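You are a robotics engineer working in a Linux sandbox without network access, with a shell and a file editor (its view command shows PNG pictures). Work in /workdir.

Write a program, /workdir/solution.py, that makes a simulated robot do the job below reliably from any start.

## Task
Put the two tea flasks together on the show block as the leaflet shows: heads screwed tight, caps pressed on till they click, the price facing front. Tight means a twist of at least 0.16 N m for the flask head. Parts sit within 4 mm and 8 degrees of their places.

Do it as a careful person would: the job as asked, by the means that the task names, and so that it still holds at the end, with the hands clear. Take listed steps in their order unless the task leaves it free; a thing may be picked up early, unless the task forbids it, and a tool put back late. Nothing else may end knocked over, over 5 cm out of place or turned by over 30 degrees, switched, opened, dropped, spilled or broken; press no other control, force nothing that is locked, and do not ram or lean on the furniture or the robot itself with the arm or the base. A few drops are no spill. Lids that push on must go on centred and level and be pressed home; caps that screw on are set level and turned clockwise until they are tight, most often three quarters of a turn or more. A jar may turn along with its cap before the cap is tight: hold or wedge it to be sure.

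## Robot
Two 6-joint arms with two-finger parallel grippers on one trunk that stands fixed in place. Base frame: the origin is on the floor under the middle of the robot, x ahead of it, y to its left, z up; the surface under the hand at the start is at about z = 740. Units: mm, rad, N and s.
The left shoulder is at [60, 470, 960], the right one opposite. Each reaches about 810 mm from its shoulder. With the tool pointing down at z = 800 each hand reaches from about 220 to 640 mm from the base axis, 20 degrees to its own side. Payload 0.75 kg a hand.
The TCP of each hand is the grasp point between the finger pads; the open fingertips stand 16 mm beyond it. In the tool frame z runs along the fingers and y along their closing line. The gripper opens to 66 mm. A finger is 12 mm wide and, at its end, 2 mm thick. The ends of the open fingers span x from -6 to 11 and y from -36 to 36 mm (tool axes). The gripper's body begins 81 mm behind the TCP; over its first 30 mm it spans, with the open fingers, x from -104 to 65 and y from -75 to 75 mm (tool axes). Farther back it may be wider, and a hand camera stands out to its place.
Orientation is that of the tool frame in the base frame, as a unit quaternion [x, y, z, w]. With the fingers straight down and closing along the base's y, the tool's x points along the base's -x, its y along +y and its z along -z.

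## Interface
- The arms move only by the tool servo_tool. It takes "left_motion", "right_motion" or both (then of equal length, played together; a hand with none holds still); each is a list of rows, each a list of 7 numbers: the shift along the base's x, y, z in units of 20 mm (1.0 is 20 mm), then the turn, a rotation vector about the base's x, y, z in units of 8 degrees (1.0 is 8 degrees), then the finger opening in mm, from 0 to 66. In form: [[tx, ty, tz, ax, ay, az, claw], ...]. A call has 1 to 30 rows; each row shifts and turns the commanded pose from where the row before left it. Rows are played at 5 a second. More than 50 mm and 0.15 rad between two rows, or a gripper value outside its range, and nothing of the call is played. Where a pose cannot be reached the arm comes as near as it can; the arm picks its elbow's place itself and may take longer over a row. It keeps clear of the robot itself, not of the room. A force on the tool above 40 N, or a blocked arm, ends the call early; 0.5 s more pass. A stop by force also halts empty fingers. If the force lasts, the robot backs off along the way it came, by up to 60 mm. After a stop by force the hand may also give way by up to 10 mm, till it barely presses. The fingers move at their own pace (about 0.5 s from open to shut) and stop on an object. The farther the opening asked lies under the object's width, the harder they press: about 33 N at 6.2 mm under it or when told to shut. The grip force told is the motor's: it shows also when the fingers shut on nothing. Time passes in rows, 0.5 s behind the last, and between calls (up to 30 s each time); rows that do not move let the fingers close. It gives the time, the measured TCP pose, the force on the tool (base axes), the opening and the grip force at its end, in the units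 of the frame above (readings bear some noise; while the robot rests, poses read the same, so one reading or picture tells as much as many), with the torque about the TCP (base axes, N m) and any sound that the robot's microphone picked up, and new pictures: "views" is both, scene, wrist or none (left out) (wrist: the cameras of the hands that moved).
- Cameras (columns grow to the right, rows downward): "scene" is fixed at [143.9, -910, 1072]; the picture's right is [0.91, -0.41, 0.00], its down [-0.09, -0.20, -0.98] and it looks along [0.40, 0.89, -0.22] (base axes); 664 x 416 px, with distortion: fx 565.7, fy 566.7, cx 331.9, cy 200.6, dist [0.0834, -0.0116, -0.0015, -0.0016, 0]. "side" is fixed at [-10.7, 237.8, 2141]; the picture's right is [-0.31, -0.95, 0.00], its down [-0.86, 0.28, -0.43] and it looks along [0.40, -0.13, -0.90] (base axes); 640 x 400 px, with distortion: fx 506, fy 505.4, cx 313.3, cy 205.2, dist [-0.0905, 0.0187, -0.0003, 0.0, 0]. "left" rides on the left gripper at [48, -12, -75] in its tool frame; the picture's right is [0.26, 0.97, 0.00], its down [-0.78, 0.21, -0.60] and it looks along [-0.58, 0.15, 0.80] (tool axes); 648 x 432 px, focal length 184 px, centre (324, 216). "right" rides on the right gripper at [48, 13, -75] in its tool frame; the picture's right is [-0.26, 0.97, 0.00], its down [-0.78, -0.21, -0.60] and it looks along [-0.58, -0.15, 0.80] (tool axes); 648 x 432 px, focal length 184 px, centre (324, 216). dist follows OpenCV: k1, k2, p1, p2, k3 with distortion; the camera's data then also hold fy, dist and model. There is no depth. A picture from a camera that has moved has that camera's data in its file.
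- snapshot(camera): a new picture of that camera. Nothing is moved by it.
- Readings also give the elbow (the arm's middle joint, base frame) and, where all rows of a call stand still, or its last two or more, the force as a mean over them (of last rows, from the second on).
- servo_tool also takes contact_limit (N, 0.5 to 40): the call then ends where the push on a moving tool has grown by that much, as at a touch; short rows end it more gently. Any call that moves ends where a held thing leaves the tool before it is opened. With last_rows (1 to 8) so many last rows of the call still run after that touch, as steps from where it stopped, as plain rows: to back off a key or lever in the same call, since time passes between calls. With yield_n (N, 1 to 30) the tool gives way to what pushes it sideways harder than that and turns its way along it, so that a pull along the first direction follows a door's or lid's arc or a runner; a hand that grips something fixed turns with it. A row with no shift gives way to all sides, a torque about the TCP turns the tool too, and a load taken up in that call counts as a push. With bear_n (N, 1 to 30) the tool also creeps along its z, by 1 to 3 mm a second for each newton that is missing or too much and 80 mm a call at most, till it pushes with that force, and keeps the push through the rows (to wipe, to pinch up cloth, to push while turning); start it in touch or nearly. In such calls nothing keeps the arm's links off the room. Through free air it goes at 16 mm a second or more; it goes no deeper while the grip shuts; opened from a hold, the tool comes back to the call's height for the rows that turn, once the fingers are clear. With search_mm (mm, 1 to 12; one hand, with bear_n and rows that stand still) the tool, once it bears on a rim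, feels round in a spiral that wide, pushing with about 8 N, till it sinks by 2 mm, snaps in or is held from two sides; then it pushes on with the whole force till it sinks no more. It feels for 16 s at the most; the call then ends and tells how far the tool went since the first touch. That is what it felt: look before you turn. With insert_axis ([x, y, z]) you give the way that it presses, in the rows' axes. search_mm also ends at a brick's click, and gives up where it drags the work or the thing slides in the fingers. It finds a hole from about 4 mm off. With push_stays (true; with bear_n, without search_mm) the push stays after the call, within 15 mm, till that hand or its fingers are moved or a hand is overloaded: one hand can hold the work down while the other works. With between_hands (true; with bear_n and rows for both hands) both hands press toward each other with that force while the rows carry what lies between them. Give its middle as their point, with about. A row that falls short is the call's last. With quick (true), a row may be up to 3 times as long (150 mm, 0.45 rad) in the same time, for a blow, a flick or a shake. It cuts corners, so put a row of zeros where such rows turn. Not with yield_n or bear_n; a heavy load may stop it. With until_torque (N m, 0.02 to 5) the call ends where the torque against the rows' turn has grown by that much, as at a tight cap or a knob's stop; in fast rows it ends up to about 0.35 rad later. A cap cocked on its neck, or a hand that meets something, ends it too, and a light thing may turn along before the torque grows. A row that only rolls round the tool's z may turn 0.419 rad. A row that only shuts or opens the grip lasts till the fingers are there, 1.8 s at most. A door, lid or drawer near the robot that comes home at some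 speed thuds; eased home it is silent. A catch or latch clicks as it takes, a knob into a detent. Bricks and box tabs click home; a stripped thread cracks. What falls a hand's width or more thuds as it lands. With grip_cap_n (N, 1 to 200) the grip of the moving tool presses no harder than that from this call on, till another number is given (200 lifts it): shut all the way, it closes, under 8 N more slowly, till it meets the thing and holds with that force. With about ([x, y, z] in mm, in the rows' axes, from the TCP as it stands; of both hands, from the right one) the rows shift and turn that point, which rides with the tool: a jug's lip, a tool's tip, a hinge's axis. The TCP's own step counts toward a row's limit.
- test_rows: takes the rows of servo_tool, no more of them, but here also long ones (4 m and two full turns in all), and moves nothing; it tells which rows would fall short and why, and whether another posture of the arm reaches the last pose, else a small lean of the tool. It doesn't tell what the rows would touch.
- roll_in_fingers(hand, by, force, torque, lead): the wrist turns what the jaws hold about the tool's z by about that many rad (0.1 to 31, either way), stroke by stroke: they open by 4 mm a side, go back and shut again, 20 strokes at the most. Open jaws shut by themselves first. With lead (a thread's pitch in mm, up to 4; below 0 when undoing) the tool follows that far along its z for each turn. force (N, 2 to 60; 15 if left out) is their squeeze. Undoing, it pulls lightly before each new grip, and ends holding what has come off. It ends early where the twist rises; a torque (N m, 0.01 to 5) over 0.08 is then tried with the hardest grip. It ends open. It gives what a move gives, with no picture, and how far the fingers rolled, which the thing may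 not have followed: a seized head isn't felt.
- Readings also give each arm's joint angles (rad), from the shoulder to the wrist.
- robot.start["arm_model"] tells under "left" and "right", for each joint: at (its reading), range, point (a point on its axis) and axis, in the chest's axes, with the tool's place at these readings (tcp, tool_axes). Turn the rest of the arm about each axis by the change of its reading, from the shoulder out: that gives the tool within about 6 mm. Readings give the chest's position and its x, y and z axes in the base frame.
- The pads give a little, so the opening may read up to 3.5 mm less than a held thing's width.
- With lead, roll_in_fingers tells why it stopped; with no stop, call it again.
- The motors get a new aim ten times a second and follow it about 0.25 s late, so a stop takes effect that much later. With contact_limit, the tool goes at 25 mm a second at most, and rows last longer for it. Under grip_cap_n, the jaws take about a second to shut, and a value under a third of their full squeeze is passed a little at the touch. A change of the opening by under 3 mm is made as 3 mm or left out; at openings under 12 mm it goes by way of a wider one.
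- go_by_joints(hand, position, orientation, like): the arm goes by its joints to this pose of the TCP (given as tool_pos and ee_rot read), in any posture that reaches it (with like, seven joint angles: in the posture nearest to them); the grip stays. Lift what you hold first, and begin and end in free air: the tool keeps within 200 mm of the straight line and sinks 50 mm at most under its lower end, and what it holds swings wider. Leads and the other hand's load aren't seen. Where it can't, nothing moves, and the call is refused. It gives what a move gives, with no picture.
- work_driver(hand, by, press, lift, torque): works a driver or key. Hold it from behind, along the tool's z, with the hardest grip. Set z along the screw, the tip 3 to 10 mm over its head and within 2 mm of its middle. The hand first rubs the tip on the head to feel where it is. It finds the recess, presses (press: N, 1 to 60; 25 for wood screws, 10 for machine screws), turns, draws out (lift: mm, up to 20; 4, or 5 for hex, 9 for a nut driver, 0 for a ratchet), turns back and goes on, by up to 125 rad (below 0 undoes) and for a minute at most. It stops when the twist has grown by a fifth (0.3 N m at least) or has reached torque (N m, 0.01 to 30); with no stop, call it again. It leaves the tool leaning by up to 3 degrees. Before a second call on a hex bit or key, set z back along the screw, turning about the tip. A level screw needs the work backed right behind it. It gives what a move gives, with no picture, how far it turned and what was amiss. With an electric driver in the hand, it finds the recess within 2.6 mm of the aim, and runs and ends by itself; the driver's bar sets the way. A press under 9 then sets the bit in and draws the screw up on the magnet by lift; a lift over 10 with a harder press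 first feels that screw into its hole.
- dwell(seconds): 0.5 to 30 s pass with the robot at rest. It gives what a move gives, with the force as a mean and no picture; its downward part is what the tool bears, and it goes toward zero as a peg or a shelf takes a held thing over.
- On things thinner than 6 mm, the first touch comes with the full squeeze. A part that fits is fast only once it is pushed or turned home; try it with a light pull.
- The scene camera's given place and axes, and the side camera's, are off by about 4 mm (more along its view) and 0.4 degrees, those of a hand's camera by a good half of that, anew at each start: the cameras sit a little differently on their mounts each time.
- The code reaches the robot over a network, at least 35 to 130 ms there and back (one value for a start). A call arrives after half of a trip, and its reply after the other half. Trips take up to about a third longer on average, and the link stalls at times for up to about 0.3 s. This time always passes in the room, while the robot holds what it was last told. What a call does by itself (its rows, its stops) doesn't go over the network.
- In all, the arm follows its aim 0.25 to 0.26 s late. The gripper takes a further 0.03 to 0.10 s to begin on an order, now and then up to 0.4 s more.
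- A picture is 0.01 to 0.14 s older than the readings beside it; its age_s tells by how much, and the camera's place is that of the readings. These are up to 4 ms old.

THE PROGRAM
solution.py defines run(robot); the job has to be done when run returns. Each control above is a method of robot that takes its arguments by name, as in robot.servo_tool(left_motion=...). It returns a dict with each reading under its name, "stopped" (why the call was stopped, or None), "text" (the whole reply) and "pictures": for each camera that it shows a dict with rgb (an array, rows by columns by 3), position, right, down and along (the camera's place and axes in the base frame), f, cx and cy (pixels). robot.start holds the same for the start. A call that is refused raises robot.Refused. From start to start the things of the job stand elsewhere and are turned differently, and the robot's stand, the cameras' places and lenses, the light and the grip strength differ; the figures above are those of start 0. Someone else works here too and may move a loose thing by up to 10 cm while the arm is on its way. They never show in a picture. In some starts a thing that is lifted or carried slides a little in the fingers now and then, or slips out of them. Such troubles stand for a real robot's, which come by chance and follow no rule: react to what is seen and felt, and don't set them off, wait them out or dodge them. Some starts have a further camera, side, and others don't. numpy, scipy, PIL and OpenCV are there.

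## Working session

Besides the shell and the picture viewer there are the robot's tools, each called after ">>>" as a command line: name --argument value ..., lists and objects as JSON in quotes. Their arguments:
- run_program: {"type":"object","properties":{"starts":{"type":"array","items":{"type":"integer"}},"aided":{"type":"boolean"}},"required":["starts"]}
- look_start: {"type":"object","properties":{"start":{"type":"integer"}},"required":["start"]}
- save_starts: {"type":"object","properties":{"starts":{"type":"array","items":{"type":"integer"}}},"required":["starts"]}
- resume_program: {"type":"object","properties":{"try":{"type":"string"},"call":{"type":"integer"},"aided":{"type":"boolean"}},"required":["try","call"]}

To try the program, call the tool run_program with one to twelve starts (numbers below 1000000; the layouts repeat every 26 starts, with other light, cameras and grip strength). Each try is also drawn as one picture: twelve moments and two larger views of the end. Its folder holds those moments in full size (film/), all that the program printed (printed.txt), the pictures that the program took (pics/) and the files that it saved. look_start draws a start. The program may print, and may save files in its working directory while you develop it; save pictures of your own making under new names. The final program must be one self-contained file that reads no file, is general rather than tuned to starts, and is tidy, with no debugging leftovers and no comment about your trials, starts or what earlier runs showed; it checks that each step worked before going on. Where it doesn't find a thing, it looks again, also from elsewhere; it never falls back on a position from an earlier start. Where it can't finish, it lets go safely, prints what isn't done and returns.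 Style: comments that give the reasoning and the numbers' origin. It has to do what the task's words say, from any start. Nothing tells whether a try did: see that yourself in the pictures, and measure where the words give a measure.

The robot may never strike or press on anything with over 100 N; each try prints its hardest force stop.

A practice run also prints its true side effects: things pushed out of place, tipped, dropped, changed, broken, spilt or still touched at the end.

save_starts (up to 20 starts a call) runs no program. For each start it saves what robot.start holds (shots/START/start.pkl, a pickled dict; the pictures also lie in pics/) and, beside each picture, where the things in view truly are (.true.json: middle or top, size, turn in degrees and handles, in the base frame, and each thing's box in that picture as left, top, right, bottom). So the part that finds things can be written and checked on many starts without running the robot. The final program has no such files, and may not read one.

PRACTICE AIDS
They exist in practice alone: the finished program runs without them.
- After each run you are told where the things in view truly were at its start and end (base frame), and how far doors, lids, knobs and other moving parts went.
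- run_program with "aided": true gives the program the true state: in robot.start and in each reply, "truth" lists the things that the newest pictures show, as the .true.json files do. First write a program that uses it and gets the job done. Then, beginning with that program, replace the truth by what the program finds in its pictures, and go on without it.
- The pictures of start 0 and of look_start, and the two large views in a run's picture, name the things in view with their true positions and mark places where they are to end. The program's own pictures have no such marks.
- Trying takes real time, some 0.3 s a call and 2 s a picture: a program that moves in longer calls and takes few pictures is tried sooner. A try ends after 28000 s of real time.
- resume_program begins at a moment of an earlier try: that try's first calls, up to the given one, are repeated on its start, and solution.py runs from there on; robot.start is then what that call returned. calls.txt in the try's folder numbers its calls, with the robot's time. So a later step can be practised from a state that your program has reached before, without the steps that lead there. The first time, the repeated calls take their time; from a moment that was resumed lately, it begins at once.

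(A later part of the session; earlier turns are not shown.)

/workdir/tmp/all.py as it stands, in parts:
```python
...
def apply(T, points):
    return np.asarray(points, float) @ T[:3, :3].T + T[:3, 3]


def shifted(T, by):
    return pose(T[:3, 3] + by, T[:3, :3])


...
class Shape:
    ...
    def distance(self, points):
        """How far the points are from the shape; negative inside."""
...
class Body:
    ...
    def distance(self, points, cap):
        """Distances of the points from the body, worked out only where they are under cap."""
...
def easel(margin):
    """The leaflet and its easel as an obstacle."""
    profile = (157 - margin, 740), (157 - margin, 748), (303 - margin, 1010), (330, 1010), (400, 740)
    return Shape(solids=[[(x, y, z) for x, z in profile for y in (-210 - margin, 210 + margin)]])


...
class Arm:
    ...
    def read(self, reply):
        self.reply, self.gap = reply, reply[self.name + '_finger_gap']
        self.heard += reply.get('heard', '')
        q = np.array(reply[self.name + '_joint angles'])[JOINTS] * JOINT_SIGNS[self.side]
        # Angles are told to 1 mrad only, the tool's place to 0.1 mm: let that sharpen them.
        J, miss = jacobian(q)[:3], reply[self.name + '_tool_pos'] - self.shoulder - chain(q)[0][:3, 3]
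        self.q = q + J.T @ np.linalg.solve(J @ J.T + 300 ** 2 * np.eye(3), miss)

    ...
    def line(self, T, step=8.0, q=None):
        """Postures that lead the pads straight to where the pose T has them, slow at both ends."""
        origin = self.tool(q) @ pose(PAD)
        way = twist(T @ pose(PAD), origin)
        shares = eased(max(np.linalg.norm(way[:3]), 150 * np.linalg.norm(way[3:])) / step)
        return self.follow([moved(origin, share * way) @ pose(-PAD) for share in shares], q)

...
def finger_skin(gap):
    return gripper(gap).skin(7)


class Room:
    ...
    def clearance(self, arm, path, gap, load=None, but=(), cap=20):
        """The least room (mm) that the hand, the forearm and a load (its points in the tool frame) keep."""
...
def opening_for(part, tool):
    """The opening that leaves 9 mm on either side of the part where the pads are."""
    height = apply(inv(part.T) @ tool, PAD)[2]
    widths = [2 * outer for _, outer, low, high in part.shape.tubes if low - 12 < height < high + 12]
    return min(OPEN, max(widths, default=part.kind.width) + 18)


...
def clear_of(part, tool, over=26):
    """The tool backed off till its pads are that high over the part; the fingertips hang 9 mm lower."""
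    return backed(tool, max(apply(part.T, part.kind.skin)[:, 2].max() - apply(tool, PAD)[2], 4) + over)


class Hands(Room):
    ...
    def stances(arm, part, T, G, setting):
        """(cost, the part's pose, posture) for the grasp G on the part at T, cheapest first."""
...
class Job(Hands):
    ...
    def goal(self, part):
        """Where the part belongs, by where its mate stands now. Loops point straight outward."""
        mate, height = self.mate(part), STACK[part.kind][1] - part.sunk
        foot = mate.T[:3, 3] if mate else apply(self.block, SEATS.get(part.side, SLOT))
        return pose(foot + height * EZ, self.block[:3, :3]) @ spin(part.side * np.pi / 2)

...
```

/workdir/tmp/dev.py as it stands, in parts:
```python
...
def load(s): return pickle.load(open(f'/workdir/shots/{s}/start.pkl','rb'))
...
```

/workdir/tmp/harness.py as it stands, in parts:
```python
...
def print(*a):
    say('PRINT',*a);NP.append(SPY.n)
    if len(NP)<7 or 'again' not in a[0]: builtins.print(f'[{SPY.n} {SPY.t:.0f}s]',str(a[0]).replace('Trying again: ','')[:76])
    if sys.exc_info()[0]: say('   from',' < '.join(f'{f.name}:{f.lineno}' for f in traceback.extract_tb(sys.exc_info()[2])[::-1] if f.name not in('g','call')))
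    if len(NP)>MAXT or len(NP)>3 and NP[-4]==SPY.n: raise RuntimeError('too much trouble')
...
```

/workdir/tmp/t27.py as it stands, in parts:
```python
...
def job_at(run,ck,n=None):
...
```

>>> run_program --starts '[52,53,54,55,56,57,58,59,60,61,62,63]' --aided true

```text
start 52: the program ran to its end; ended at 1407 s after 828 calls; force stops 0; side effects: none; picture: runs/028_start52/film.png
truly, at the start (base frame, mm): flask boot middle [404.0, 378.0, 761.0], turned -73.0 degrees; tea flask middle [648.0, 217.0, 813.0], turned 51.0 degrees; tea strainer middle [561.0, 357.0, 773.0], turned 26.0 degrees; carry ring middle [484.0, 175.0, 759.0], turned 0.0 degrees; flask boot middle [323.0, -113.0, 753.0], turned 39.0 degrees; tea flask middle [634.0, -217.0, 813.0], turned 39.0 degrees; tea strainer middle [709.0, -303.0, 773.0], turned -123.0 degrees; carry ring middle [484.0, -175.0, 759.0], turned 0.0 degrees; price sign middle [428.0, 0.0, 772.0], turned -90.0 degrees; flask head middle [649.0, 393.0, 766.0], turned -23.0 degrees; spout cap middle [473.0, 370.0, 757.0], turned -90.0 degrees; flask head middle [659.0, -396.0, 766.0], turned 137.0 degrees; spout cap middle [473.0, -370.0, 757.0], turned -90.0 degrees; blue kit board middle [553.0, 0.0, 750.0], turned -90.0 degrees; show block middle [576.0, 0.0, 760.0], turned -90.0 degrees
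truly, at the end (base frame, mm): flask boot middle [596.0, 53.0, 773.0], turned 87.0 degrees; tea flask middle [595.0, 53.0, 829.0], turned 30.0 degrees; tea strainer middle [596.0, 53.0, 877.0], turned 26.0 degrees; carry ring middle [596.0, 64.0, 879.0], turned 91.0 degrees; flask boot middle [596.0, -65.0, 773.0], turned -179.0 degrees; tea flask middle [596.0, -65.0, 829.0], turned 47.0 degrees; tea strainer middle [596.0, -64.0, 877.0], turned -107.0 degrees; carry ring middle [596.0, -75.0, 879.0], turned -92.0 degrees; price sign middle [535.0, -6.0, 784.0], turned -90.0 degrees; flask head middle [595.0, 53.0, 902.0], turned 117.0 degrees; spout cap middle [595.0, 53.0, 918.0], turned -119.0 degrees; flask head middle [596.0, -65.0, 902.0], turned -15.0 degrees; spout cap middle [596.0, -65.0, 918.0], turned -58.0 degrees; grey tub middle [418.0, -675.0, 760.0], turned -90.0 degrees; blue kit board middle [553.0, 0.0, 750.0], turned -90.0 degrees; show block middle [580.0, -6.0, 760.0], turned -90.0 degrees
[432 750s] the right head does not go in.
[662 1126s] the right arm stopped: right hand out of reach, approached as far as the arm
[828 1407s] Done: both flasks and the price sign stand on the show block.

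start 53: the program ran to its end; ended at 333 s after 183 calls; force stops 0; side effects: fl ring green is still touched; picture: runs/028_start53/film.png
truly, at the start (base frame, mm): flask boot middle [403.0, 238.0, 761.0], turned 90.0 degrees; tea flask middle [663.0, 138.0, 813.0], turned 148.0 degrees; tea strainer middle [700.0, 233.0, 773.0], turned 120.0 degrees; carry ring middle [484.0, 125.0, 759.0], turned 0.0 degrees; flask boot middle [379.0, -249.0, 760.0], turned -120.0 degrees; tea flask middle [628.0, -233.0, 813.0], turned -37.0 degrees; tea strainer middle [531.0, -413.0, 773.0], turned -101.0 degrees; carry ring middle [484.0, -225.0, 759.0], turned 0.0 degrees; price sign middle [428.0, -50.0, 772.0], turned -90.0 degrees; flask head middle [643.0, 330.0, 766.0], turned -90.0 degrees; spout cap middle [473.0, 320.0, 757.0], turned -90.0 degrees; flask head middle [643.0, -430.0, 766.0], turned -90.0 degrees; spout cap middle [473.0, -420.0, 757.0], turned -90.0 degrees; blue kit board middle [553.0, -50.0, 750.0], turned -90.0 degrees
truly, at the end (base frame, mm): flask boot middle [593.0, 10.0, 773.0], turned 112.0 degrees; tea flask middle [594.0, 11.0, 829.0], turned -154.0 degrees; tea strainer middle [700.0, 233.0, 773.0], turned 120.0 degrees; carry ring middle [594.0, 22.0, 879.0], turned 88.0 degrees; flask boot middle [591.0, -111.0, 773.0], turned -103.0 degrees; tea flask middle [591.0, -112.0, 829.0], turned -28.0 degrees; tea strainer middle [531.0, -413.0, 773.0], turned -101.0 degrees; carry ring middle [483.0, -225.0, 791.0], turned 0.0 degrees; price sign middle [428.0, -50.0, 772.0], turned -90.0 degrees; flask head middle [643.0, 330.0, 766.0], turned -90.0 degrees; spout cap middle [473.0, 320.0, 757.0],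 turned -90.0 degrees; flask head middle [643.0, -430.0, 766.0], turned -90.0 degrees; spout cap middle [473.0, -420.0, 757.0], turned -90.0 degrees; blue kit board middle [553.0, -50.0, 750.0], turned -90.0 degrees; show block middle [577.0, -51.0, 760.0], turned -90.0 degrees; flask leaflet middle [833.0, -50.0, 873.0], turned -90.0 degrees
[183 333s] there is no place for the right carry ring.
[183 333s] there is no place for the right carry ring.
[183 333s] there is no place for the right carry ring.
[183 333s] there is no place for the right carry ring.
tion occurred:

Traceback (most recent call last):
  File "<string>", line 113, in run
  File "<string>", line 110, in whole
  File "/workdir/src/h_job.py", line 427, in run
    job.work()
    ~~~~~~~~^^
  File "/workdir/src/h_job.py", line 385, in work
    print(f'Trying again: {trouble}.')
    ~~~~~^^^^^^^^^^^^^^^^^^^^^^^^^^^^^
  File "<string>", line 25, in print
RuntimeError: too much trouble

start 54: the program ran to its end; ended at 1294 s after 748 calls; force stops 0; side effects: none; picture: runs/028_start54/film.png
truly, at the start (base frame, mm): flask boot middle [368.0, 189.0, 758.0], turned 103.0 degrees; tea flask middle [651.0, 192.0, 813.0], turned 77.0 degrees; tea strainer middle [548.0, 352.0, 773.0], turned -124.0 degrees; carry ring middle [484.0, 175.0, 759.0], turned 0.0 degrees; flask boot middle [473.0, -275.0, 761.0], turned -90.0 degrees; tea flask middle [654.0, -210.0, 813.0], turned 64.0 degrees; tea strainer middle [557.0, -410.0, 773.0], turned -98.0 degrees; carry ring middle [484.0, -175.0, 759.0], turned 0.0 degrees; price sign middle [428.0, 0.0, 772.0], turned -90.0 degrees; flask head middle [643.0, 380.0, 766.0], turned -90.0 degrees; spout cap middle [473.0, 370.0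, 757.0], turned -90.0 degrees; flask head middle [655.0, -395.0, 766.0], turned 178.0 degrees; spout cap middle [463.0, -380.0, 757.0], turned -122.0 degrees; blue kit board middle [553.0, 0.0, 750.0], turned -90.0 degrees; show block middle [576.0, 0.0, 760.0], turned -90.0 degrees
truly, at the end (base frame, mm): flask boot middle [593.0, 56.0, 773.0], turned -61.0 degrees; tea flask middle [593.0, 56.0, 829.0], turned 68.0 degrees; tea strainer middle [593.0, 55.0, 877.0], turned -73.0 degrees; carry ring middle [594.0, 67.0, 879.0], turned 89.0 degrees; flask boot middle [594.0, -64.0, 773.0], turned 139.0 degrees; tea flask middle [594.0, -63.0, 829.0], turned 94.0 degrees; tea strainer middle [594.0, -62.0, 877.0], turned -34.0 degrees; carry ring middle [595.0, -73.0, 879.0], turned -85.0 degrees; price sign middle [533.0, -6.0, 784.0], turned -89.0 degrees; flask head middle [593.0, 56.0, 902.0], turned 92.0 degrees; spout cap middle [593.0, 56.0, 918.0], turned -117.0 degrees; flask head middle [594.0, -63.0, 902.0], turned 69.0 degrees; grey tub middle [418.0, -675.0, 760.0], turned -90.0 degrees; security tag middle [248.0, -690.0, 750.0], turned -110.0 degrees; blue kit board middle [553.0, 0.0, 750.0], turned -90.0 degrees; show block middle [578.0, -5.0, 760.0], turned -89.0 degrees
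[433 782s] the right head does not go in.
[446 802s] the right head does not go in.
[748 1294s] Done: both flasks and the price sign stand on the show block.

start 55: the program ran to its end; ended at 1357 s after 761 calls; force stops 0; side effects: none; picture: runs/028_start55/film.png
truly, at the start (base frame, mm): flask boot middle [311.0, 135.0, 753.0], turned -42.0 degrees; tea flask middle [643.0, 150.0, 813.0], turned -90.0 degrees; tea strainer middle [563.0, 189.0, 773.0], turned -156.0 degrees; carry ring middle [484.0, 125.0, 759.0], turned 0.0 degrees; flask boot middle [373.0, -234.0, 759.0], turned -124.0 degrees; tea flask middle [643.0, -250.0, 813.0], turned -90.0 degrees; tea strainer middle [558.0, -337.0, 773.0], turned 130.0 degrees; carry ring middle [484.0, -225.0, 759.0], turned 0.0 degrees; price sign middle [428.0, -50.0, 772.0], turned -90.0 degrees; flask head middle [643.0, 330.0, 766.0], turned -90.0 degrees; spout cap middle [473.0, 320.0, 757.0], turned -90.0 degrees; flask head middle [630.0, -413.0, 766.0], turned -169.0 degrees; spout cap middle [464.0, -438.0, 757.0], turned 38.0 degrees; blue kit board middle [553.0, -50.0, 750.0], turned -90.0 degrees; show block middle [576.0, -50.0, 760.0], turned -90.0 degrees
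truly, at the end (base frame, mm): flask boot middle [591.0, 9.0, 773.0], turned -121.0 degrees; tea flask middle [591.0, 9.0, 829.0], turned -33.0 degrees; tea strainer middle [592.0, 9.0, 877.0], turned 120.0 degrees; carry ring middle [591.0, 19.0, 879.0], turned 91.0 degrees; flask boot middle [590.0, -112.0, 773.0], turned 89.0 degrees; tea flask middle [589.0, -112.0, 829.0], turned -74.0 degrees; tea strainer middle [589.0, -112.0, 877.0], turned 150.0 degrees; carry ring middle [590.0, -123.0, 879.0], turned -84.0 degrees; price sign middle [532.0, -50.0, 784.0], turned -90.0 degrees; flask head middle [591.0, 9.0, 902.0], turned 13.0 degrees; spout cap middle [591.0, 9.0, 918.0], turned -111.0 degrees; flask head middle [589.0, -112.0, 902.0], turned 47.0 degrees; spout cap middle [589.0, -112.0, 918.0], turned 79.0 degrees; grey tub middle [418.0, -725.0, 760.0], turned -90.0 degrees; blue kit board middle [553.0, -50.0, 750.0], turned -90.0 degrees; show block middle [575.0, -50.0, 760.0], turned -90.0 degrees
[761 1357s] Done: both flasks and the price sign stand on the show block.

start 56: the program ran to its end; ended at 1353 s after 755 calls; force stops 0; side effects: none; picture: runs/028_start56/film.png
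truly, at the start (base frame, mm): flask boot middle [379.0, 77.0, 760.0], turned 5.0 degrees; tea flask middle [624.0, 158.0, 813.0], turned -81.0 degrees; tea strainer middle [528.0, 321.0, 773.0], turned 61.0 degrees; carry ring middle [484.0, 125.0, 759.0], turned 0.0 degrees; flask boot middle [310.0, -205.0, 753.0], turned 177.0 degrees; tea flask middle [643.0, -250.0, 813.0], turned -90.0 degrees; tea strainer middle [678.0, -367.0, 773.0], turned -13.0 degrees; carry ring middle [484.0, -225.0, 759.0], turned 0.0 degrees; price sign middle [428.0, -50.0, 772.0], turned -90.0 degrees; flask head middle [643.0, 330.0, 766.0], turned -90.0 degrees; spout cap middle [463.0, 302.0, 757.0], turned -80.0 degrees; flask head middle [643.0, -430.0, 766.0], turned -90.0 degrees; spout cap middle [473.0, -420.0, 757.0], turned -90.0 degrees; blue kit board middle [553.0, -50.0, 750.0], turned -90.0 degrees; show block middle [576.0, -50.0, 760.0], turned -90.0 degrees
truly, at the end (base frame, mm): flask boot middle [591.0, 10.0, 773.0], turned -74.0 degrees; tea flask middle [592.0, 10.0, 829.0], turned -103.0 degrees; carry ring middle [592.0, 21.0, 879.0], turned 88.0 degrees; flask boot middle [591.0, -110.0, 773.0], turned 77.0 degrees; tea flask middle [592.0, -109.0, 829.0], turned -69.0 degrees; tea strainer middle [593.0, -109.0, 877.0], turned 20.0 degrees; carry ring middle [591.0, -119.0, 879.0], turned -91.0 degrees; price sign middle [532.0, -51.0, 784.0], turned -90.0 degrees; flask head middle [592.0, 10.0, 902.0], turned 144.0 degrees; spout cap middle [592.0, 10.0, 918.0], turned -98.0 degrees; flask head middle [592.0, -109.0, 902.0], turned 134.0 degrees; spout cap middle [592.0, -109.0, 918.0], turned -61.0 degrees; grey tub middle [418.0, -725.0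, 760.0], turned -90.0 degrees; security tag middle [248.0, -740.0, 750.0], turned -110.0 degrees; blue kit board middle [553.0, -50.0, 750.0], turned -90.0 degrees; show block middle [576.0, -50.0, 760.0], turned -90.0 degrees
[755 1353s] Done: both flasks and the price sign stand on the show block.

start 57: the program ran to its end; ended at 1494 s after 843 calls; force stops 1, the hardest at 40 N; side effects: fl ring black is still touched; fl head black is still touched; picture: runs/028_start57/film.png
truly, at the start (base frame, mm): flask boot middle [375.0, 119.0, 759.0], turned -120.0 degrees; tea flask middle [643.0, 150.0, 813.0], turned -90.0 degrees; tea strainer middle [539.0, 290.0, 773.0], turned -4.0 degrees; carry ring middle [484.0, 125.0, 759.0], turned 0.0 degrees; flask boot middle [391.0, -246.0, 761.0], turned 51.0 degrees; tea flask middle [643.0, -250.0, 813.0], turned -90.0 degrees; tea strainer middle [565.0, -472.0, 773.0], turned 119.0 degrees; carry ring middle [484.0, -225.0, 759.0], turned 0.0 degrees; price sign middle [428.0, -50.0, 772.0], turned -90.0 degrees; flask head middle [643.0, 330.0, 766.0], turned -90.0 degrees; spout cap middle [473.0, 320.0, 757.0], turned -90.0 degrees; flask head middle [662.0, -438.0, 766.0], turned -177.0 degrees; spout cap middle [478.0, -431.0, 757.0], turned -146.0 degrees; blue kit board middle [553.0, -50.0, 750.0], turned -90.0 degrees; show block middle [575.0, -50.0, 760.0], turned -90.0 degrees
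truly, at the end (base frame, mm): flask boot middle [593.0, 8.0, 773.0], turned 147.0 degrees; tea flask middle [325.0, 64.0, 809.0], turned 112.0 degrees; tea strainer middle [333.0, 56.0, 855.0], turned -168.0 degrees; carry ring middle [340.0, 47.0, 855.0], turned -54.0 degrees; flask boot middle [592.0, -112.0, 773.0], turned 41.0 degrees; tea flask middle [592.0, -111.0, 829.0], turned -81.0 degrees; tea strainer middle [593.0, -112.0, 877.0], turned 142.0 degrees; carry ring middle [593.0, -123.0, 879.0], turned -90.0 degrees; price sign middle [428.0, -50.0, 772.0], turned -90.0 degrees; flask head middle [338.0, 51.0, 880.0], turned -7.0 degrees; spout cap middle [473.0, 320.0, 757.0], turned -90.0 degrees; flask head middle [662.0, -438.0, 766.0], turned -177.0 degrees; spout cap middle [478.0, -431.0, 757.0], turned -146.0 degrees; blue kit board middle [553.0, -50.0, 750.0], turned -90.0 degrees; show block middle [577.0, -52.0, 760.0], turned -91.0 degrees; grey tub middle [418.0, -725.0, 760.0], turned -90.0 degrees
[519 958s] the thread of the left head has not taken.
[548 1000s] the left head does not sit right.
[586 1061s] the left head does not sit right.
[618 1111s] the left head does not go in.
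[634 1134s] the left head does not go in.
[651 1163s] the left head does not go in.
string>", line 113, in run
  File "<string>", line 110, in whole
  File "/workdir/src/h_job.py", line 431, in run
    print(f'Given up: {trouble}. Not done: {", ".join(part.name for part in job.undone()) or "that look"}.')
    ~~~~~^^^^^^^^^^^^^^^^^^^^^^^^^^^^^^^^^^^^^^^^^^^^^^^^^^^^^^^^^^^^^^^^^^^^^^^^^^^^^^^^^^^^^^^^^^^^^^^^^^^
  File "<string>", line 25, in print
RuntimeError: too much trouble

start 58: the program ran to its end; ended at 1526 s after 938 calls; force stops 1, the hardest at 40 N; side effects: fl ring green is still touched; fl head green is still touched; picture: runs/028_start58/film.png
truly, at the start (base frame, mm): flask boot middle [388.0, 407.0, 761.0], turned 137.0 degrees; tea flask middle [643.0, 250.0, 813.0], turned -90.0 degrees; tea strainer middle [570.0, 424.0, 773.0], turned -156.0 degrees; carry ring middle [484.0, 225.0, 759.0], turned 0.0 degrees; flask boot middle [384.0, -97.0, 761.0], turned -61.0 degrees; tea flask middle [663.0, -135.0, 813.0], turned -120.0 degrees; tea strainer middle [605.0, -232.0, 773.0], turned -29.0 degrees; carry ring middle [484.0, -125.0, 759.0], turned 0.0 degrees; price sign middle [428.0, 50.0, 772.0], turned -90.0 degrees; flask head middle [643.0, 430.0, 766.0], turned -90.0 degrees; spout cap middle [473.0, 420.0, 757.0], turned -90.0 degrees; flask head middle [643.0, -330.0, 766.0], turned -90.0 degrees; spout cap middle [473.0, -320.0, 757.0], turned -90.0 degrees; blue kit board middle [553.0, 50.0, 750.0], turned -90.0 degrees; show block middle [576.0, 50.0, 760.0], turned -90.0 degrees
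truly, at the end (base frame, mm): flask boot middle [593.0, 110.0, 773.0], turned -26.0 degrees; tea flask middle [594.0, 110.0, 829.0], turned -104.0 degrees; tea strainer middle [595.0, 111.0, 877.0], turned 163.0 degrees; carry ring middle [595.0, 121.0, 879.0], turned 87.0 degrees; flask boot middle [592.0, -9.0, 773.0], turned 157.0 degrees; tea flask middle [371.0, -77.0, 816.0], turned -171.0 degrees; tea strainer middle [371.0, -66.0, 863.0], turned -47.0 degrees; carry ring middle [363.0, -71.0, 866.0], turned -149.0 degrees; price sign middle [428.0, 50.0, 772.0], turned -90.0 degrees; flask head middle [594.0, 110.0, 902.0], turned 58.0 degrees; spout cap middle [473.0, 420.0, 757.0], turned -90.0 degrees; flask head middle [372.0, -61.0, 887.0], turned 1.0 degrees; spout cap middle [473.0, -320.0, 757.0], turned -90.0 degrees; blue kit board middle [553.0, 50.0, 750.0], turned -90.0 degrees; show block middle [578.0, 51.0, 760.0], turned -90.0 degrees
[692 1178s] the thread of the right head has not taken.
[719 1214s] the right head does not sit right.
[749 1257s] the right head does not sit right.
[774 1291s] the right head does not sit right.
[803 1331s] the right head does not sit right.
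[834 1374s] the right head does not sit right.

start 59: the program ran to its end; ended at 1433 s after 826 calls; force stops 0; side effects: none; picture: runs/028_start59/film.png
truly, at the start (base frame, mm): flask boot middle [389.0, 284.0, 761.0], turned -166.0 degrees; tea flask middle [646.0, 134.0, 813.0], turned -78.0 degrees; tea strainer middle [575.0, 295.0, 773.0], turned -61.0 degrees; carry ring middle [484.0, 125.0, 759.0], turned 0.0 degrees; flask boot middle [385.0, -270.0, 761.0], turned -169.0 degrees; tea flask middle [643.0, -250.0, 813.0], turned -90.0 degrees; tea strainer middle [558.0, -338.0, 773.0], turned -148.0 degrees; carry ring middle [484.0, -225.0, 759.0], turned 0.0 degrees; price sign middle [428.0, -50.0, 772.0], turned -90.0 degrees; flask head middle [659.0, 322.0, 766.0], turned 46.0 degrees; spout cap middle [473.0, 320.0, 757.0], turned -90.0 degrees; flask head middle [663.0, -400.0, 766.0], turned 92.0 degrees; spout cap middle [473.0, -420.0, 757.0], turned -90.0 degrees; blue kit board middle [553.0, -50.0, 750.0], turned -90.0 degrees; show block middle [576.0, -50.0, 760.0], turned -90.0 degrees
truly, at the end (base frame, mm): flask boot middle [592.0, 9.0, 773.0], turned 90.0 degrees; tea flask middle [592.0, 8.0, 829.0], turned -31.0 degrees; tea strainer middle [592.0, 8.0, 877.0], turned 179.0 degrees; carry ring middle [593.0, 18.0, 879.0], turned 85.0 degrees; flask boot middle [591.0, -109.0, 773.0], turned 86.0 degrees; tea flask middle [591.0, -109.0, 829.0], turned -64.0 degrees; tea strainer middle [591.0, -108.0, 877.0], turned -129.0 degrees; carry ring middle [592.0, -119.0, 879.0], turned -84.0 degrees; price sign middle [531.0, -50.0, 784.0], turned -90.0 degrees; flask head middle [592.0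, 8.0, 902.0], turned 149.0 degrees; spout cap middle [592.0, 8.0, 918.0], turned -113.0 degrees; flask head middle [591.0, -109.0, 902.0], turned -38.0 degrees; spout cap middle [591.0, -109.0, 918.0], turned -61.0 degrees; grey tub middle [418.0, -725.0, 760.0], turned -90.0 degrees; security tag middle [248.0, -740.0, 750.0], turned -110.0 degrees; blue kit board middle [553.0, -50.0, 750.0], turned -90.0 degrees
[193 326s] the right carry ring sits oddly in the fingers.
[196 338s] the right carry ring is not in the fingers.
[826 1433s] Done: both flasks and the price sign stand on the show block.

start 60: the program ran to its end; ended at 802 s after 294 calls; force stops 0; side effects: none; picture: runs/028_start60/film.png
truly, at the start (base frame, mm): flask boot middle [379.0, 222.0, 760.0], turned -158.0 degrees; tea flask middle [644.0, 169.0, 813.0], turned -76.0 degrees; tea strainer middle [770.0, 291.0, 758.0], turned 99.0 degrees; carry ring middle [484.0, 125.0, 759.0], turned 0.0 degrees; flask boot middle [337.0, -138.0, 753.0], turned -124.0 degrees; tea flask middle [627.0, -263.0, 813.0], turned 175.0 degrees; tea strainer middle [699.0, -363.0, 773.0], turned 115.0 degrees; carry ring middle [484.0, -225.0, 759.0], turned 0.0 degrees; price sign middle [428.0, -50.0, 772.0], turned -90.0 degrees; flask head middle [635.0, 346.0, 766.0], turned 92.0 degrees; spout cap middle [492.0, 324.0, 757.0], turned 38.0 degrees; flask head middle [643.0, -430.0, 766.0], turned -90.0 degrees; spout cap middle [466.0, -411.0, 757.0], turned -18.0 degrees; blue kit board middle [553.0, -50.0, 750.0], turned -90.0 degrees; show block middle [576.0, -50.0, 760.0], turned -90.0 degrees
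truly, at the end (base frame, mm): flask boot middle [591.0, 9.0, 773.0], turned -9.0 degrees; tea flask middle [590.0, 9.0, 829.0], turned -36.0 degrees; tea strainer middle [770.0, 291.0, 758.0], turned 99.0 degrees; carry ring middle [590.0, 19.0, 879.0], turned 87.0 degrees; flask boot middle [591.0, -109.0, 773.0], turned -113.0 degrees; tea flask middle [591.0, -109.0, 829.0], turned -174.0 degrees; tea strainer middle [699.0, -363.0, 773.0], turned 115.0 degrees; carry ring middle [591.0, -120.0, 879.0], turned -90.0 degrees; price sign middle [428.0, -50.0, 772.0], turned -90.0 degrees; flask head middle [635.0, 346.0, 766.0], turned 92.0 degrees; spout cap middle [492.0, 324.0, 757.0], turned 38.0 degrees; flask head middle [643.0, -430.0, 766.0], turned -90.0 degrees; spout cap middle [466.0, -411.0, 757.0], turned -18.0 degrees; grey tub middle [418.0, -725.0, 760.0], turned -90.0 degrees; security tag middle [248.0, -740.0, 750.0], turned -110.0 degrees; blue kit board middle [553.0, -50.0, 750.0], turned -90.0 degrees
[200 386s] the left strainer cannot be taken where it lies.
[202 397s] the left strainer cannot be taken where it lies.
[204 403s] the left strainer cannot be taken where it lies.
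[239 576s] the left strainer cannot be taken where it lies.
[268 698s] the left strainer is nowhere to be seen.
[274 725s] the left strainer cannot be taken where it lies.

start 61: the program ran to its end; ended at 302 s after 164 calls; force stops 0; side effects: fl ring green is still touched; picture: runs/028_start61/film.png
truly, at the start (base frame, mm): flask boot middle [430.0, 35.0, 761.0], turned 122.0 degrees; tea flask middle [643.0, 150.0, 813.0], turned -90.0 degrees; tea strainer middle [720.0, 272.0, 773.0], turned -32.0 degrees; carry ring middle [484.0, 125.0, 759.0], turned 0.0 degrees; flask boot middle [373.0, -147.0, 759.0], turned 93.0 degrees; tea flask middle [631.0, -243.0, 813.0], turned 101.0 degrees; tea strainer middle [702.0, -328.0, 773.0], turned 65.0 degrees; carry ring middle [484.0, -225.0, 759.0], turned 0.0 degrees; price sign middle [428.0, -50.0, 772.0], turned -90.0 degrees; flask head middle [625.0, 349.0, 766.0], turned -56.0 degrees; spout cap middle [476.0, 336.0, 757.0], turned 106.0 degrees; flask head middle [655.0, -404.0, 766.0], turned 93.0 degrees; spout cap middle [473.0, -420.0, 757.0], turned -90.0 degrees; blue kit board middle [553.0, -50.0, 750.0], turned -90.0 degrees; show block middle [576.0, -50.0, 760.0], turned -90.0 degrees
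truly, at the end (base frame, mm): flask boot middle [591.0, 10.0, 773.0], turned -147.0 degrees; tea flask middle [592.0, 10.0, 829.0], turned -99.0 degrees; tea strainer middle [720.0, 272.0, 773.0], turned -32.0 degrees; carry ring middle [592.0, 22.0, 879.0], turned 91.0 degrees; flask boot middle [591.0, -109.0, 773.0], turned -47.0 degrees; tea flask middle [592.0, -110.0, 829.0], turned 110.0 degrees; tea strainer middle [702.0, -328.0, 773.0], turned 65.0 degrees; carry ring middle [489.0, -222.0, 792.0], turned 9.0 degrees; price sign middle [428.0, -50.0, 772.0], turned -90.0 degrees; flask head middle [625.0, 349.0, 766.0], turned -56.0 degrees; spout cap middle [476.0, 336.0, 757.0], turned 106.0 degrees; flask head middle [655.0, -404.0, 766.0], turned 93.0 degrees; spout cap middle [473.0, -420.0, 757.0], turned -90.0 degrees; blue kit board middle [553.0, -50.0, 750.0], turned -90.0 degrees; show block middle [576.0, -50.0, 760.0], turned -90.0 degrees; flask leaflet middle [833.0, -50.0, 873.0], turned -90.0 degrees
[164 302s] there is no place for the right carry ring.
[164 302s] there is no place for the right carry ring.
[164 302s] there is no place for the right carry ring.
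[164 302s] there is no place for the right carry ring.
tion occurred:

Traceback (most recent call last):
  File "<string>", line 113, in run
  File "<string>", line 110, in whole
  File "/workdir/src/h_job.py", line 427, in run
    job.work()
    ~~~~~~~~^^
  File "/workdir/src/h_job.py", line 385, in work
    print(f'Trying again: {trouble}.')
    ~~~~~^^^^^^^^^^^^^^^^^^^^^^^^^^^^^
  File "<string>", line 25, in print
RuntimeError: too much trouble

start 62: the program ran to its end; ended at 1988 s after 934 calls; force stops 0; side effects: none; picture: runs/028_start62/film.png
truly, at the start (base frame, mm): flask boot middle [376.0, 113.0, 760.0], turned 159.0 degrees; tea flask middle [643.0, 150.0, 813.0], turned -90.0 degrees; tea strainer middle [583.0, 234.0, 773.0], turned 24.0 degrees; carry ring middle [484.0, 125.0, 759.0], turned 0.0 degrees; flask boot middle [501.0, -338.0, 761.0], turned -52.0 degrees; tea flask middle [631.0, -255.0, 813.0], turned -145.0 degrees; tea strainer middle [775.0, -310.0, 758.0], turned -90.0 degrees; carry ring middle [484.0, -225.0, 759.0], turned 0.0 degrees; price sign middle [428.0, -50.0, 772.0], turned -90.0 degrees; flask head middle [643.0, 330.0, 766.0], turned -90.0 degrees; spout cap middle [476.0, 337.0, 757.0], turned 71.0 degrees; flask head middle [643.0, -430.0, 766.0], turned -90.0 degrees; spout cap middle [473.0, -420.0, 757.0], turned -90.0 degrees; blue kit board middle [553.0, -50.0, 750.0], turned -90.0 degrees; show block middle [576.0, -50.0, 760.0], turned -90.0 degrees
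truly, at the end (base frame, mm): flask boot middle [593.0, 11.0, 773.0], turned 130.0 degrees; tea flask middle [593.0, 10.0, 829.0], turned -43.0 degrees; tea strainer middle [593.0, 9.0, 877.0], turned 79.0 degrees; carry ring middle [594.0, 21.0, 879.0], turned 86.0 degrees; flask boot middle [594.0, -109.0, 773.0], turned -133.0 degrees; tea flask middle [595.0, -109.0, 829.0], turned -129.0 degrees; tea strainer middle [594.0, -108.0, 877.0], turned 19.0 degrees; carry ring middle [595.0, -119.0, 879.0], turned -86.0 degrees; price sign middle [535.0, -49.0, 784.0], turned -90.0 degrees; flask head middle [593.0, 10.0, 902.0], turned 141.0 degrees; spout cap middle [593.0, 10.0, 918.0], turned 51.0 degrees; flask head middle [595.0, -109.0, 902.0], turned 156.0 degrees; spout cap middle [595.0, -109.0, 918.0], turned -60.0 degrees; grey tub middle [418.0, -725.0, 760.0], turned -90.0 degrees; blue kit board middle [553.0, -50.0, 750.0], turned -90.0 degrees; show block middle [578.0, -49.0, 760.0], turned -90.0 degrees
[270 466s] the right strainer cannot be taken where it lies.
[272 477s] the right strainer cannot be taken where it lies.
[306 634s] the right strainer cannot be taken where it lies.
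[336 783s] the right strainer cannot be taken where it lies.
[379 934s] the right strainer is not in the fingers.
[385 944s] the right strainer cannot be taken where it lies.
[934 1988s] Done: both flasks and the price sign stand on the show block.

start 63: the program ran to its end; ended at 88 s after 35 calls; force stops 0; side effects: fl boot black is still touched; picture: runs/028_start63/film.png
truly, at the start (base frame, mm): flask boot middle [386.0, 377.0, 761.0], turned 77.0 degrees; tea flask middle [643.0, 250.0, 813.0], turned -90.0 degrees; tea strainer middle [541.0, 443.0, 773.0], turned -17.0 degrees; carry ring middle [484.0, 225.0, 759.0], turned 0.0 degrees; flask boot middle [473.0, -225.0, 761.0], turned -90.0 degrees; tea flask middle [643.0, -150.0, 813.0], turned -90.0 degrees; tea strainer middle [543.0, -226.0, 773.0], turned -146.0 degrees; carry ring middle [484.0, -125.0, 759.0], turned 0.0 degrees; price sign middle [428.0, 50.0, 772.0], turned -90.0 degrees; flask head middle [643.0, 430.0, 766.0], turned -90.0 degrees; spout cap middle [473.0, 420.0, 757.0], turned -90.0 degrees; flask head middle [643.0, -330.0, 766.0], turned -90.0 degrees; spout cap middle [473.0, -320.0, 757.0], turned -90.0 degrees; blue kit board middle [553.0, 50.0, 750.0], turned -90.0 degrees; show block middle [575.0, 50.0, 760.0], turned -90.0 degrees
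truly, at the end (base frame, mm): flask boot middle [389.0, 379.0, 789.0], turned 78.0 degrees; tea flask middle [643.0, 250.0, 813.0], turned -90.0 degrees; tea strainer middle [541.0, 443.0, 773.0], turned -17.0 degrees; carry ring middle [484.0, 225.0, 759.0], turned 0.0 degrees; flask boot middle [473.0, -225.0, 761.0], turned -90.0 degrees; tea flask middle [643.0, -150.0, 813.0], turned -90.0 degrees; tea strainer middle [543.0, -226.0, 773.0], turned -146.0 degrees; carry ring middle [484.0, -125.0, 759.0], turned 0.0 degrees; price sign middle [428.0, 50.0, 772.0], turned -90.0 degrees; flask head middle [643.0, 430.0, 766.0], turned -90.0 degrees; spout cap middle [473.0, 420.0, 757.0], turned -90.0 degrees; flask head middle [643.0, -330.0, 766.0], turned -90.0 degrees; spout cap middle [473.0, -320.0, 757.0], turned -90.0 degrees; blue kit board middle [553.0, 50.0, 750.0], turned -90.0 degrees; show block middle [575.0, 50.0, 760.0], turned -90.0 degrees; grey tub middle [418.0, -625.0, 760.0], turned -90.0 degrees
[35 88s] there is no place for the left boot.
[35 88s] there is no place for the left boot.
[35 88s] there is no place for the left boot.
[35 88s] there is no place for the left boot.
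tion occurred:

Traceback (most recent call last):
  File "<string>", line 113, in run
  File "<string>", line 110, in whole
  File "/workdir/src/h_job.py", line 427, in run
    job.work()
    ~~~~~~~~^^
  File "/workdir/src/h_job.py", line 385, in work
    print(f'Trying again: {trouble}.')
    ~~~~~^^^^^^^^^^^^^^^^^^^^^^^^^^^^^
  File "<string>", line 25, in print
RuntimeError: too much trouble
```

```bash
cd /workdir; for s in 53 61 63; do echo "## $s"; grep -v "^ *File\|^    \|Traceback" runs/028_start$s/dev.txt | tail -22 | cut -c1-210 | head -16; done; grep -h CPU runs/028_start*/dev.txt | tr '\n' ' '
```

```text
## 53
[175 324s]  rest right carry ring True 0.88/1 e-t [-1.5 -0.3 -1.1] tilt 0/0 yaw 0/0 z756
[177 326s]  rest right carry ring True 0.89/1 e-t [-1.9 -0.4 -1.2] tilt 0/0 yaw 0/0 z756
[179 327s]  rest right carry ring True 0.89/1 e-t [-1.8 -0.4 -1.1] tilt 0/0 yaw 0/0 z756
[183 333s]  held  0.79/1 gap 52.9 pad [-0.   0.3  2.9] e-t [-1.3  0.3 -1.6] tilt 1/0 yaw 0/0 z787
[183 333s] == right carry ring  ['right'] pics 65
[183 333s] PRINT Trying again: there is no place for the right carry ring.
[183 333s]    from put_aside:236 < insert:84 < advance:328 < work:380
[183 333s] == right carry ring  ['right'] pics 65
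[183 333s] PRINT Trying again: there is no place for the right carry ring.
[183 333s]    from put_aside:236 < insert:84 < advance:328 < work:380
[183 333s] == right carry ring  ['right'] pics 65
[183 333s] PRINT Trying again: there is no place for the right carry ring.
[183 333s]    from put_aside:236 < insert:84 < advance:328 < work:380
[183 333s] == right carry ring  ['right'] pics 65
[183 333s] PRINT Trying again: there is no place for the right carry ring.
[183 333s]    from put_aside:236 < insert:84 < advance:328 < work:380
## 61
[156 292s]  rest right carry ring True 0.74/1 e-t [-15.7  -9.9  -1.4] tilt 0/0 yaw -120/0 z756
[158 294s]  rest right carry ring True 0.75/1 e-t [-15.7 -10.1  -1.6] tilt 0/0 yaw -119/0 z756
[160 296s]  rest right carry ring True 0.77/1 e-t [-15.1 -10.2  -1.8] tilt 0/0 yaw -117/0 z756
[164 302s]  held  0.70/7 gap 53.3 pad [ 2.1 -2.7  1.5] e-t [-15.7 -11.9  -1.1] tilt 2/3 yaw -118/9 z787
[164 302s] == right carry ring  ['right'] pics 58
[164 302s] PRINT Trying again: there is no place for the right carry ring.
[164 302s]    from put_aside:236 < insert:84 < advance:328 < work:380
[164 302s] == right carry ring  ['right'] pics 58
[164 302s] PRINT Trying again: there is no place for the right carry ring.
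[164 302s]    from put_aside:236 < insert:84 < advance:328 < work:380
[164 302s] == right carry ring  ['right'] pics 58
[164 302s] PRINT Trying again: there is no place for the right carry ring.
[164 302s]    from put_aside:236 < insert:84 < advance:328 < work:380
[164 302s] == right carry ring  ['right'] pics 58
[164 302s] PRINT Trying again: there is no place for the right carry ring.
[164 302s]    from put_aside:236 < insert:84 < advance:328 < work:380
## 63
[27 78s]  rest left boot True 0.71/1 e-t [ 4.4  3.  -2.8] tilt 1/0 z748
[29 81s]   settle 2 [0.1 1.  0.1] [-0.1  0.2  0.4]
[31 83s]  rest left boot True 0.72/1 e-t [ 3.3  3.6 -2.1] tilt 0/0 z748
[35 88s]  held  0.71/2 gap 57.7 pad [ 1.2 -3.2 21.4] e-t [ 3.4  3.6 -3.1] tilt 1/0 z775
[35 88s] == left boot  ['left'] pics 13
[35 88s] PRINT Trying again: there is no place for the left boot.
[35 88s]    from put_aside:236 < insert:84 < advance:328 < work:380
[35 88s] == left boot  ['left'] pics 13
[35 88s] PRINT Trying again: there is no place for the left boot.
[35 88s]    from put_aside:236 < insert:84 < advance:328 < work:380
[35 88s] == left boot  ['left'] pics 13
[35 88s] PRINT Trying again: there is no place for the left boot.
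[35 88s]    from put_aside:236 < insert:84 < advance:328 < work:380
[35 88s] == left boot  ['left'] pics 13
[35 88s] PRINT Trying again: there is no place for the left boot.
[35 88s]    from put_aside:236 < insert:84 < advance:328 < work:380
[828 1407s] CPU 71.237496013 [183 333s] CPU 173.748408645 [748 1294s] CPU 83.0656409 [761 1357s] CPU 72.435435243 [755 1353s] CPU 65.092216508 [843 1494s] CPU 58.819099809 [938 1526s] CPU 65.659487022 [826 1433s] CPU 77.15223101 [294 802s] CPU 248.33867859 [164 302s] CPU 156.543636165 [934 1988s] CPU 397.253827368 [35 88s] CPU 49.181941421 
```

```bash
cd /workdir; grep -n "right carry ring" runs/028_start61/dev.txt | head -8 | cut -c1-200;  grep -n "right carry ring" runs/028_start53/dev.txt | head -4 | cut -c1-200; grep -n -B8 -A12 "sits oddly" runs/028_start59/dev.txt | cut -c1-200; cat > tmp/t35.py <<'EOF'
exec(open('/workdir/tmp/t27.py').read().split("if __name__")[0])
for run,ck,side in (('028_start53',183,-1),('028_start63',35,1)):
    job=job_at(run,ck);arm=job.arms[side];part=arm.held
    d=glob.glob(f'/workdir/runs/{run}*')[0];job.leaflet=Body(easel(3),pickle.load(open(f'{d}/ck/{ck}.pkl','rb'))['leaflet'])
    st=job.stances(arm,part,job.goal(part),inv(arm.in_hand),True)
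    print(run,len(st))
    for cost,T,q in st[:5]:
        there,tool=part.at(T),arm.tool(q);opening=opening_for(there,tool)
        ways=[arm.line(end,25,q) for end in (clear_of(there,tool),shifted(tool,(STACK[part.kind][2]+25)*EZ))]
        hand=apply(tool,np.vstack([finger_skin(round(opening)),PALM_SKIN]))
        print(round(cost,1),[w is not None for w in ways],all(ways) and job.clearance(arm,[q]+ways[0]+ways[1],opening,but=[part],cap=10),there.distance(hand,5).min(),opening)
EOF
python3 tmp/t35.py
```

```text
8:[20 39s]  spot right carry ring True 0.74/1 e-t [-16.3  -9.6  -0.4] tilt 0/0 yaw -121/0 z756
93:[153 281s] == right carry ring  [] pics 54
94:[154 286s]  plan right right carry ring to [ 16.8 -59.7 876. ] cost 2.5 tilt 25 world tilt 25 az 9 [ 6.3  5.7 18.8 -6.3  3.6  9.4]
95:[156 292s]  rest right carry ring True 0.74/1 e-t [-15.7  -9.9  -1.4] tilt 0/0 yaw -120/0 z756
96:[158 294s]  rest right carry ring True 0.75/1 e-t [-15.7 -10.1  -1.6] tilt 0/0 yaw -119/0 z756
97:[160 296s]  rest right carry ring True 0.77/1 e-t [-15.1 -10.2  -1.8] tilt 0/0 yaw -117/0 z756
99:[164 302s] == right carry ring  ['right'] pics 58
100:[164 302s] PRINT Trying again: there is no place for the right carry ring.
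8:[20 39s]  spot right carry ring True 0.85/1 e-t [-0.2 -0.4 -0.6] tilt 0/0 yaw -0/0 z756
110:[171 310s] == right carry ring  [] pics 61
111:[172 314s]  plan right right carry ring to [ 15.3 -60.7 876. ] cost 3.0 tilt 30 world tilt 30 az -230 [  3.3   8.5  13.2   5.2  12.6 -21.9]
112:[175 324s]  rest right carry ring True 0.88/1 e-t [-1.5 -0.3 -1.1] tilt 0/0 yaw 0/0 z756
110-[181 298s]  loop True 0.53/5 e-t [-0.3 -1.9  0. ] tilt 0/0 yaw 89/89 z876
111-[181 298s] == right carry ring  [] pics 60
112-[182 302s]  plan right right carry ring to [ 18.3 -59.8 876. ] cost 2.8 tilt 25 world tilt 25 az -62 [ 7.2  7.7 14.7 -5.1 10.5 21.5]
113-[184 311s]  rest right carry ring True 0.76/1 e-t [-21.8   0.9  -1.1] tilt 0/0 yaw 169/0 z756
114-[186 313s]  rest right carry ring True 0.78/1 e-t [-21.9   0.5  -1.3] tilt 0/0 yaw 169/0 z756
115-[188 315s]  rest right carry ring True 0.40/12 e-t [-17.1  -0.8  -5.6] tilt 0/21 yaw 171/-17 z745
116-[190 318s]   settle 1 [0.1 0.6 1.5] [ 0.1  0.1 -0.1]
117-[193 326s]  held raised 0.00/92 gap 32.9 pad [0.4 1.7 2.5] e-t [-12.   -4.7  31.4] tilt 0/12 yaw 171/-28 z748
118:[193 326s] PRINT Trying again: the right carry ring sits oddly in the fingers.
119-[193 326s]    from check_held:142 < pick:184 < fetch:55 < advance:334 < work:380
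120-[193 326s] == right carry ring  ['right'] pics 64
121-[196 338s]  held raised 0.79/0 gap 0.0 pad [0.4 1.7 2.5] e-t [   1.9 -141.2   40.4] tilt 0/0 yaw -90/89 z876
122-[196 338s] PRINT Trying again: the right carry ring is not in the fingers.
123-[196 338s]    from check_held:126 < measure:91 < insert:113 < advance:328 < work:380
124-[200 347s] == right carry ring  [] pics 65
125-[202 348s]  seated right carry ring False 0.00/12 False bo(2,0 z760 y161 t0) fl(2,0 z764 y-70 t0)
126-[202 348s]  spot right carry ring False 0.00/0 
127-[204 351s]  seated right carry ring False 0.00/12 False bo(2,0 z760 y161 t0) fl(2,0 z764 y-70 t0)
128-[204 351s]  spot right carry ring False 0.00/0 
129-[206 356s]  seated right carry ring False 0.14/12 (array([ 0.2, -3.6, -1.6]), np.float64(0.9)) bo(2,0 z760 y161 t0) fl(2,0 z764 y-70 t0)
130-[206 356s]  spot right carry ring True 0.68/1 e-t [-0.9 -2.  -1.5] tilt 0/12 yaw -25/-28 z748
028_start53 18
0.0 [True, True] 6.811672949579616 0.9242809809133288 66.0
3.2 [True, True] 6.811672949579695 0.9242809809132595 66.0
3.2 [True, True] 6.811672949579538 0.9242809809134425 66.0
3.4 [True, True] 6.811672949579695 0.9242809809133075 66.0
3.4 [True, True] 6.81167294957968 0.9242809809132062 66.0
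028_start63 23
0.0 [True, True] 4.614367759148536 0.4041648926916608 66.0
0.0 [True, True] 4.614367759148308 0.40416489269185263 66.0
0.1 [True, True] 4.614367759148422 0.4041648926916963 66.0
0.1 [True, True] 4.614367759148422 0.4041648926915329 66.0
0.1 [True, True] 4.614367759148422 0.40416489269156486 66.0
```

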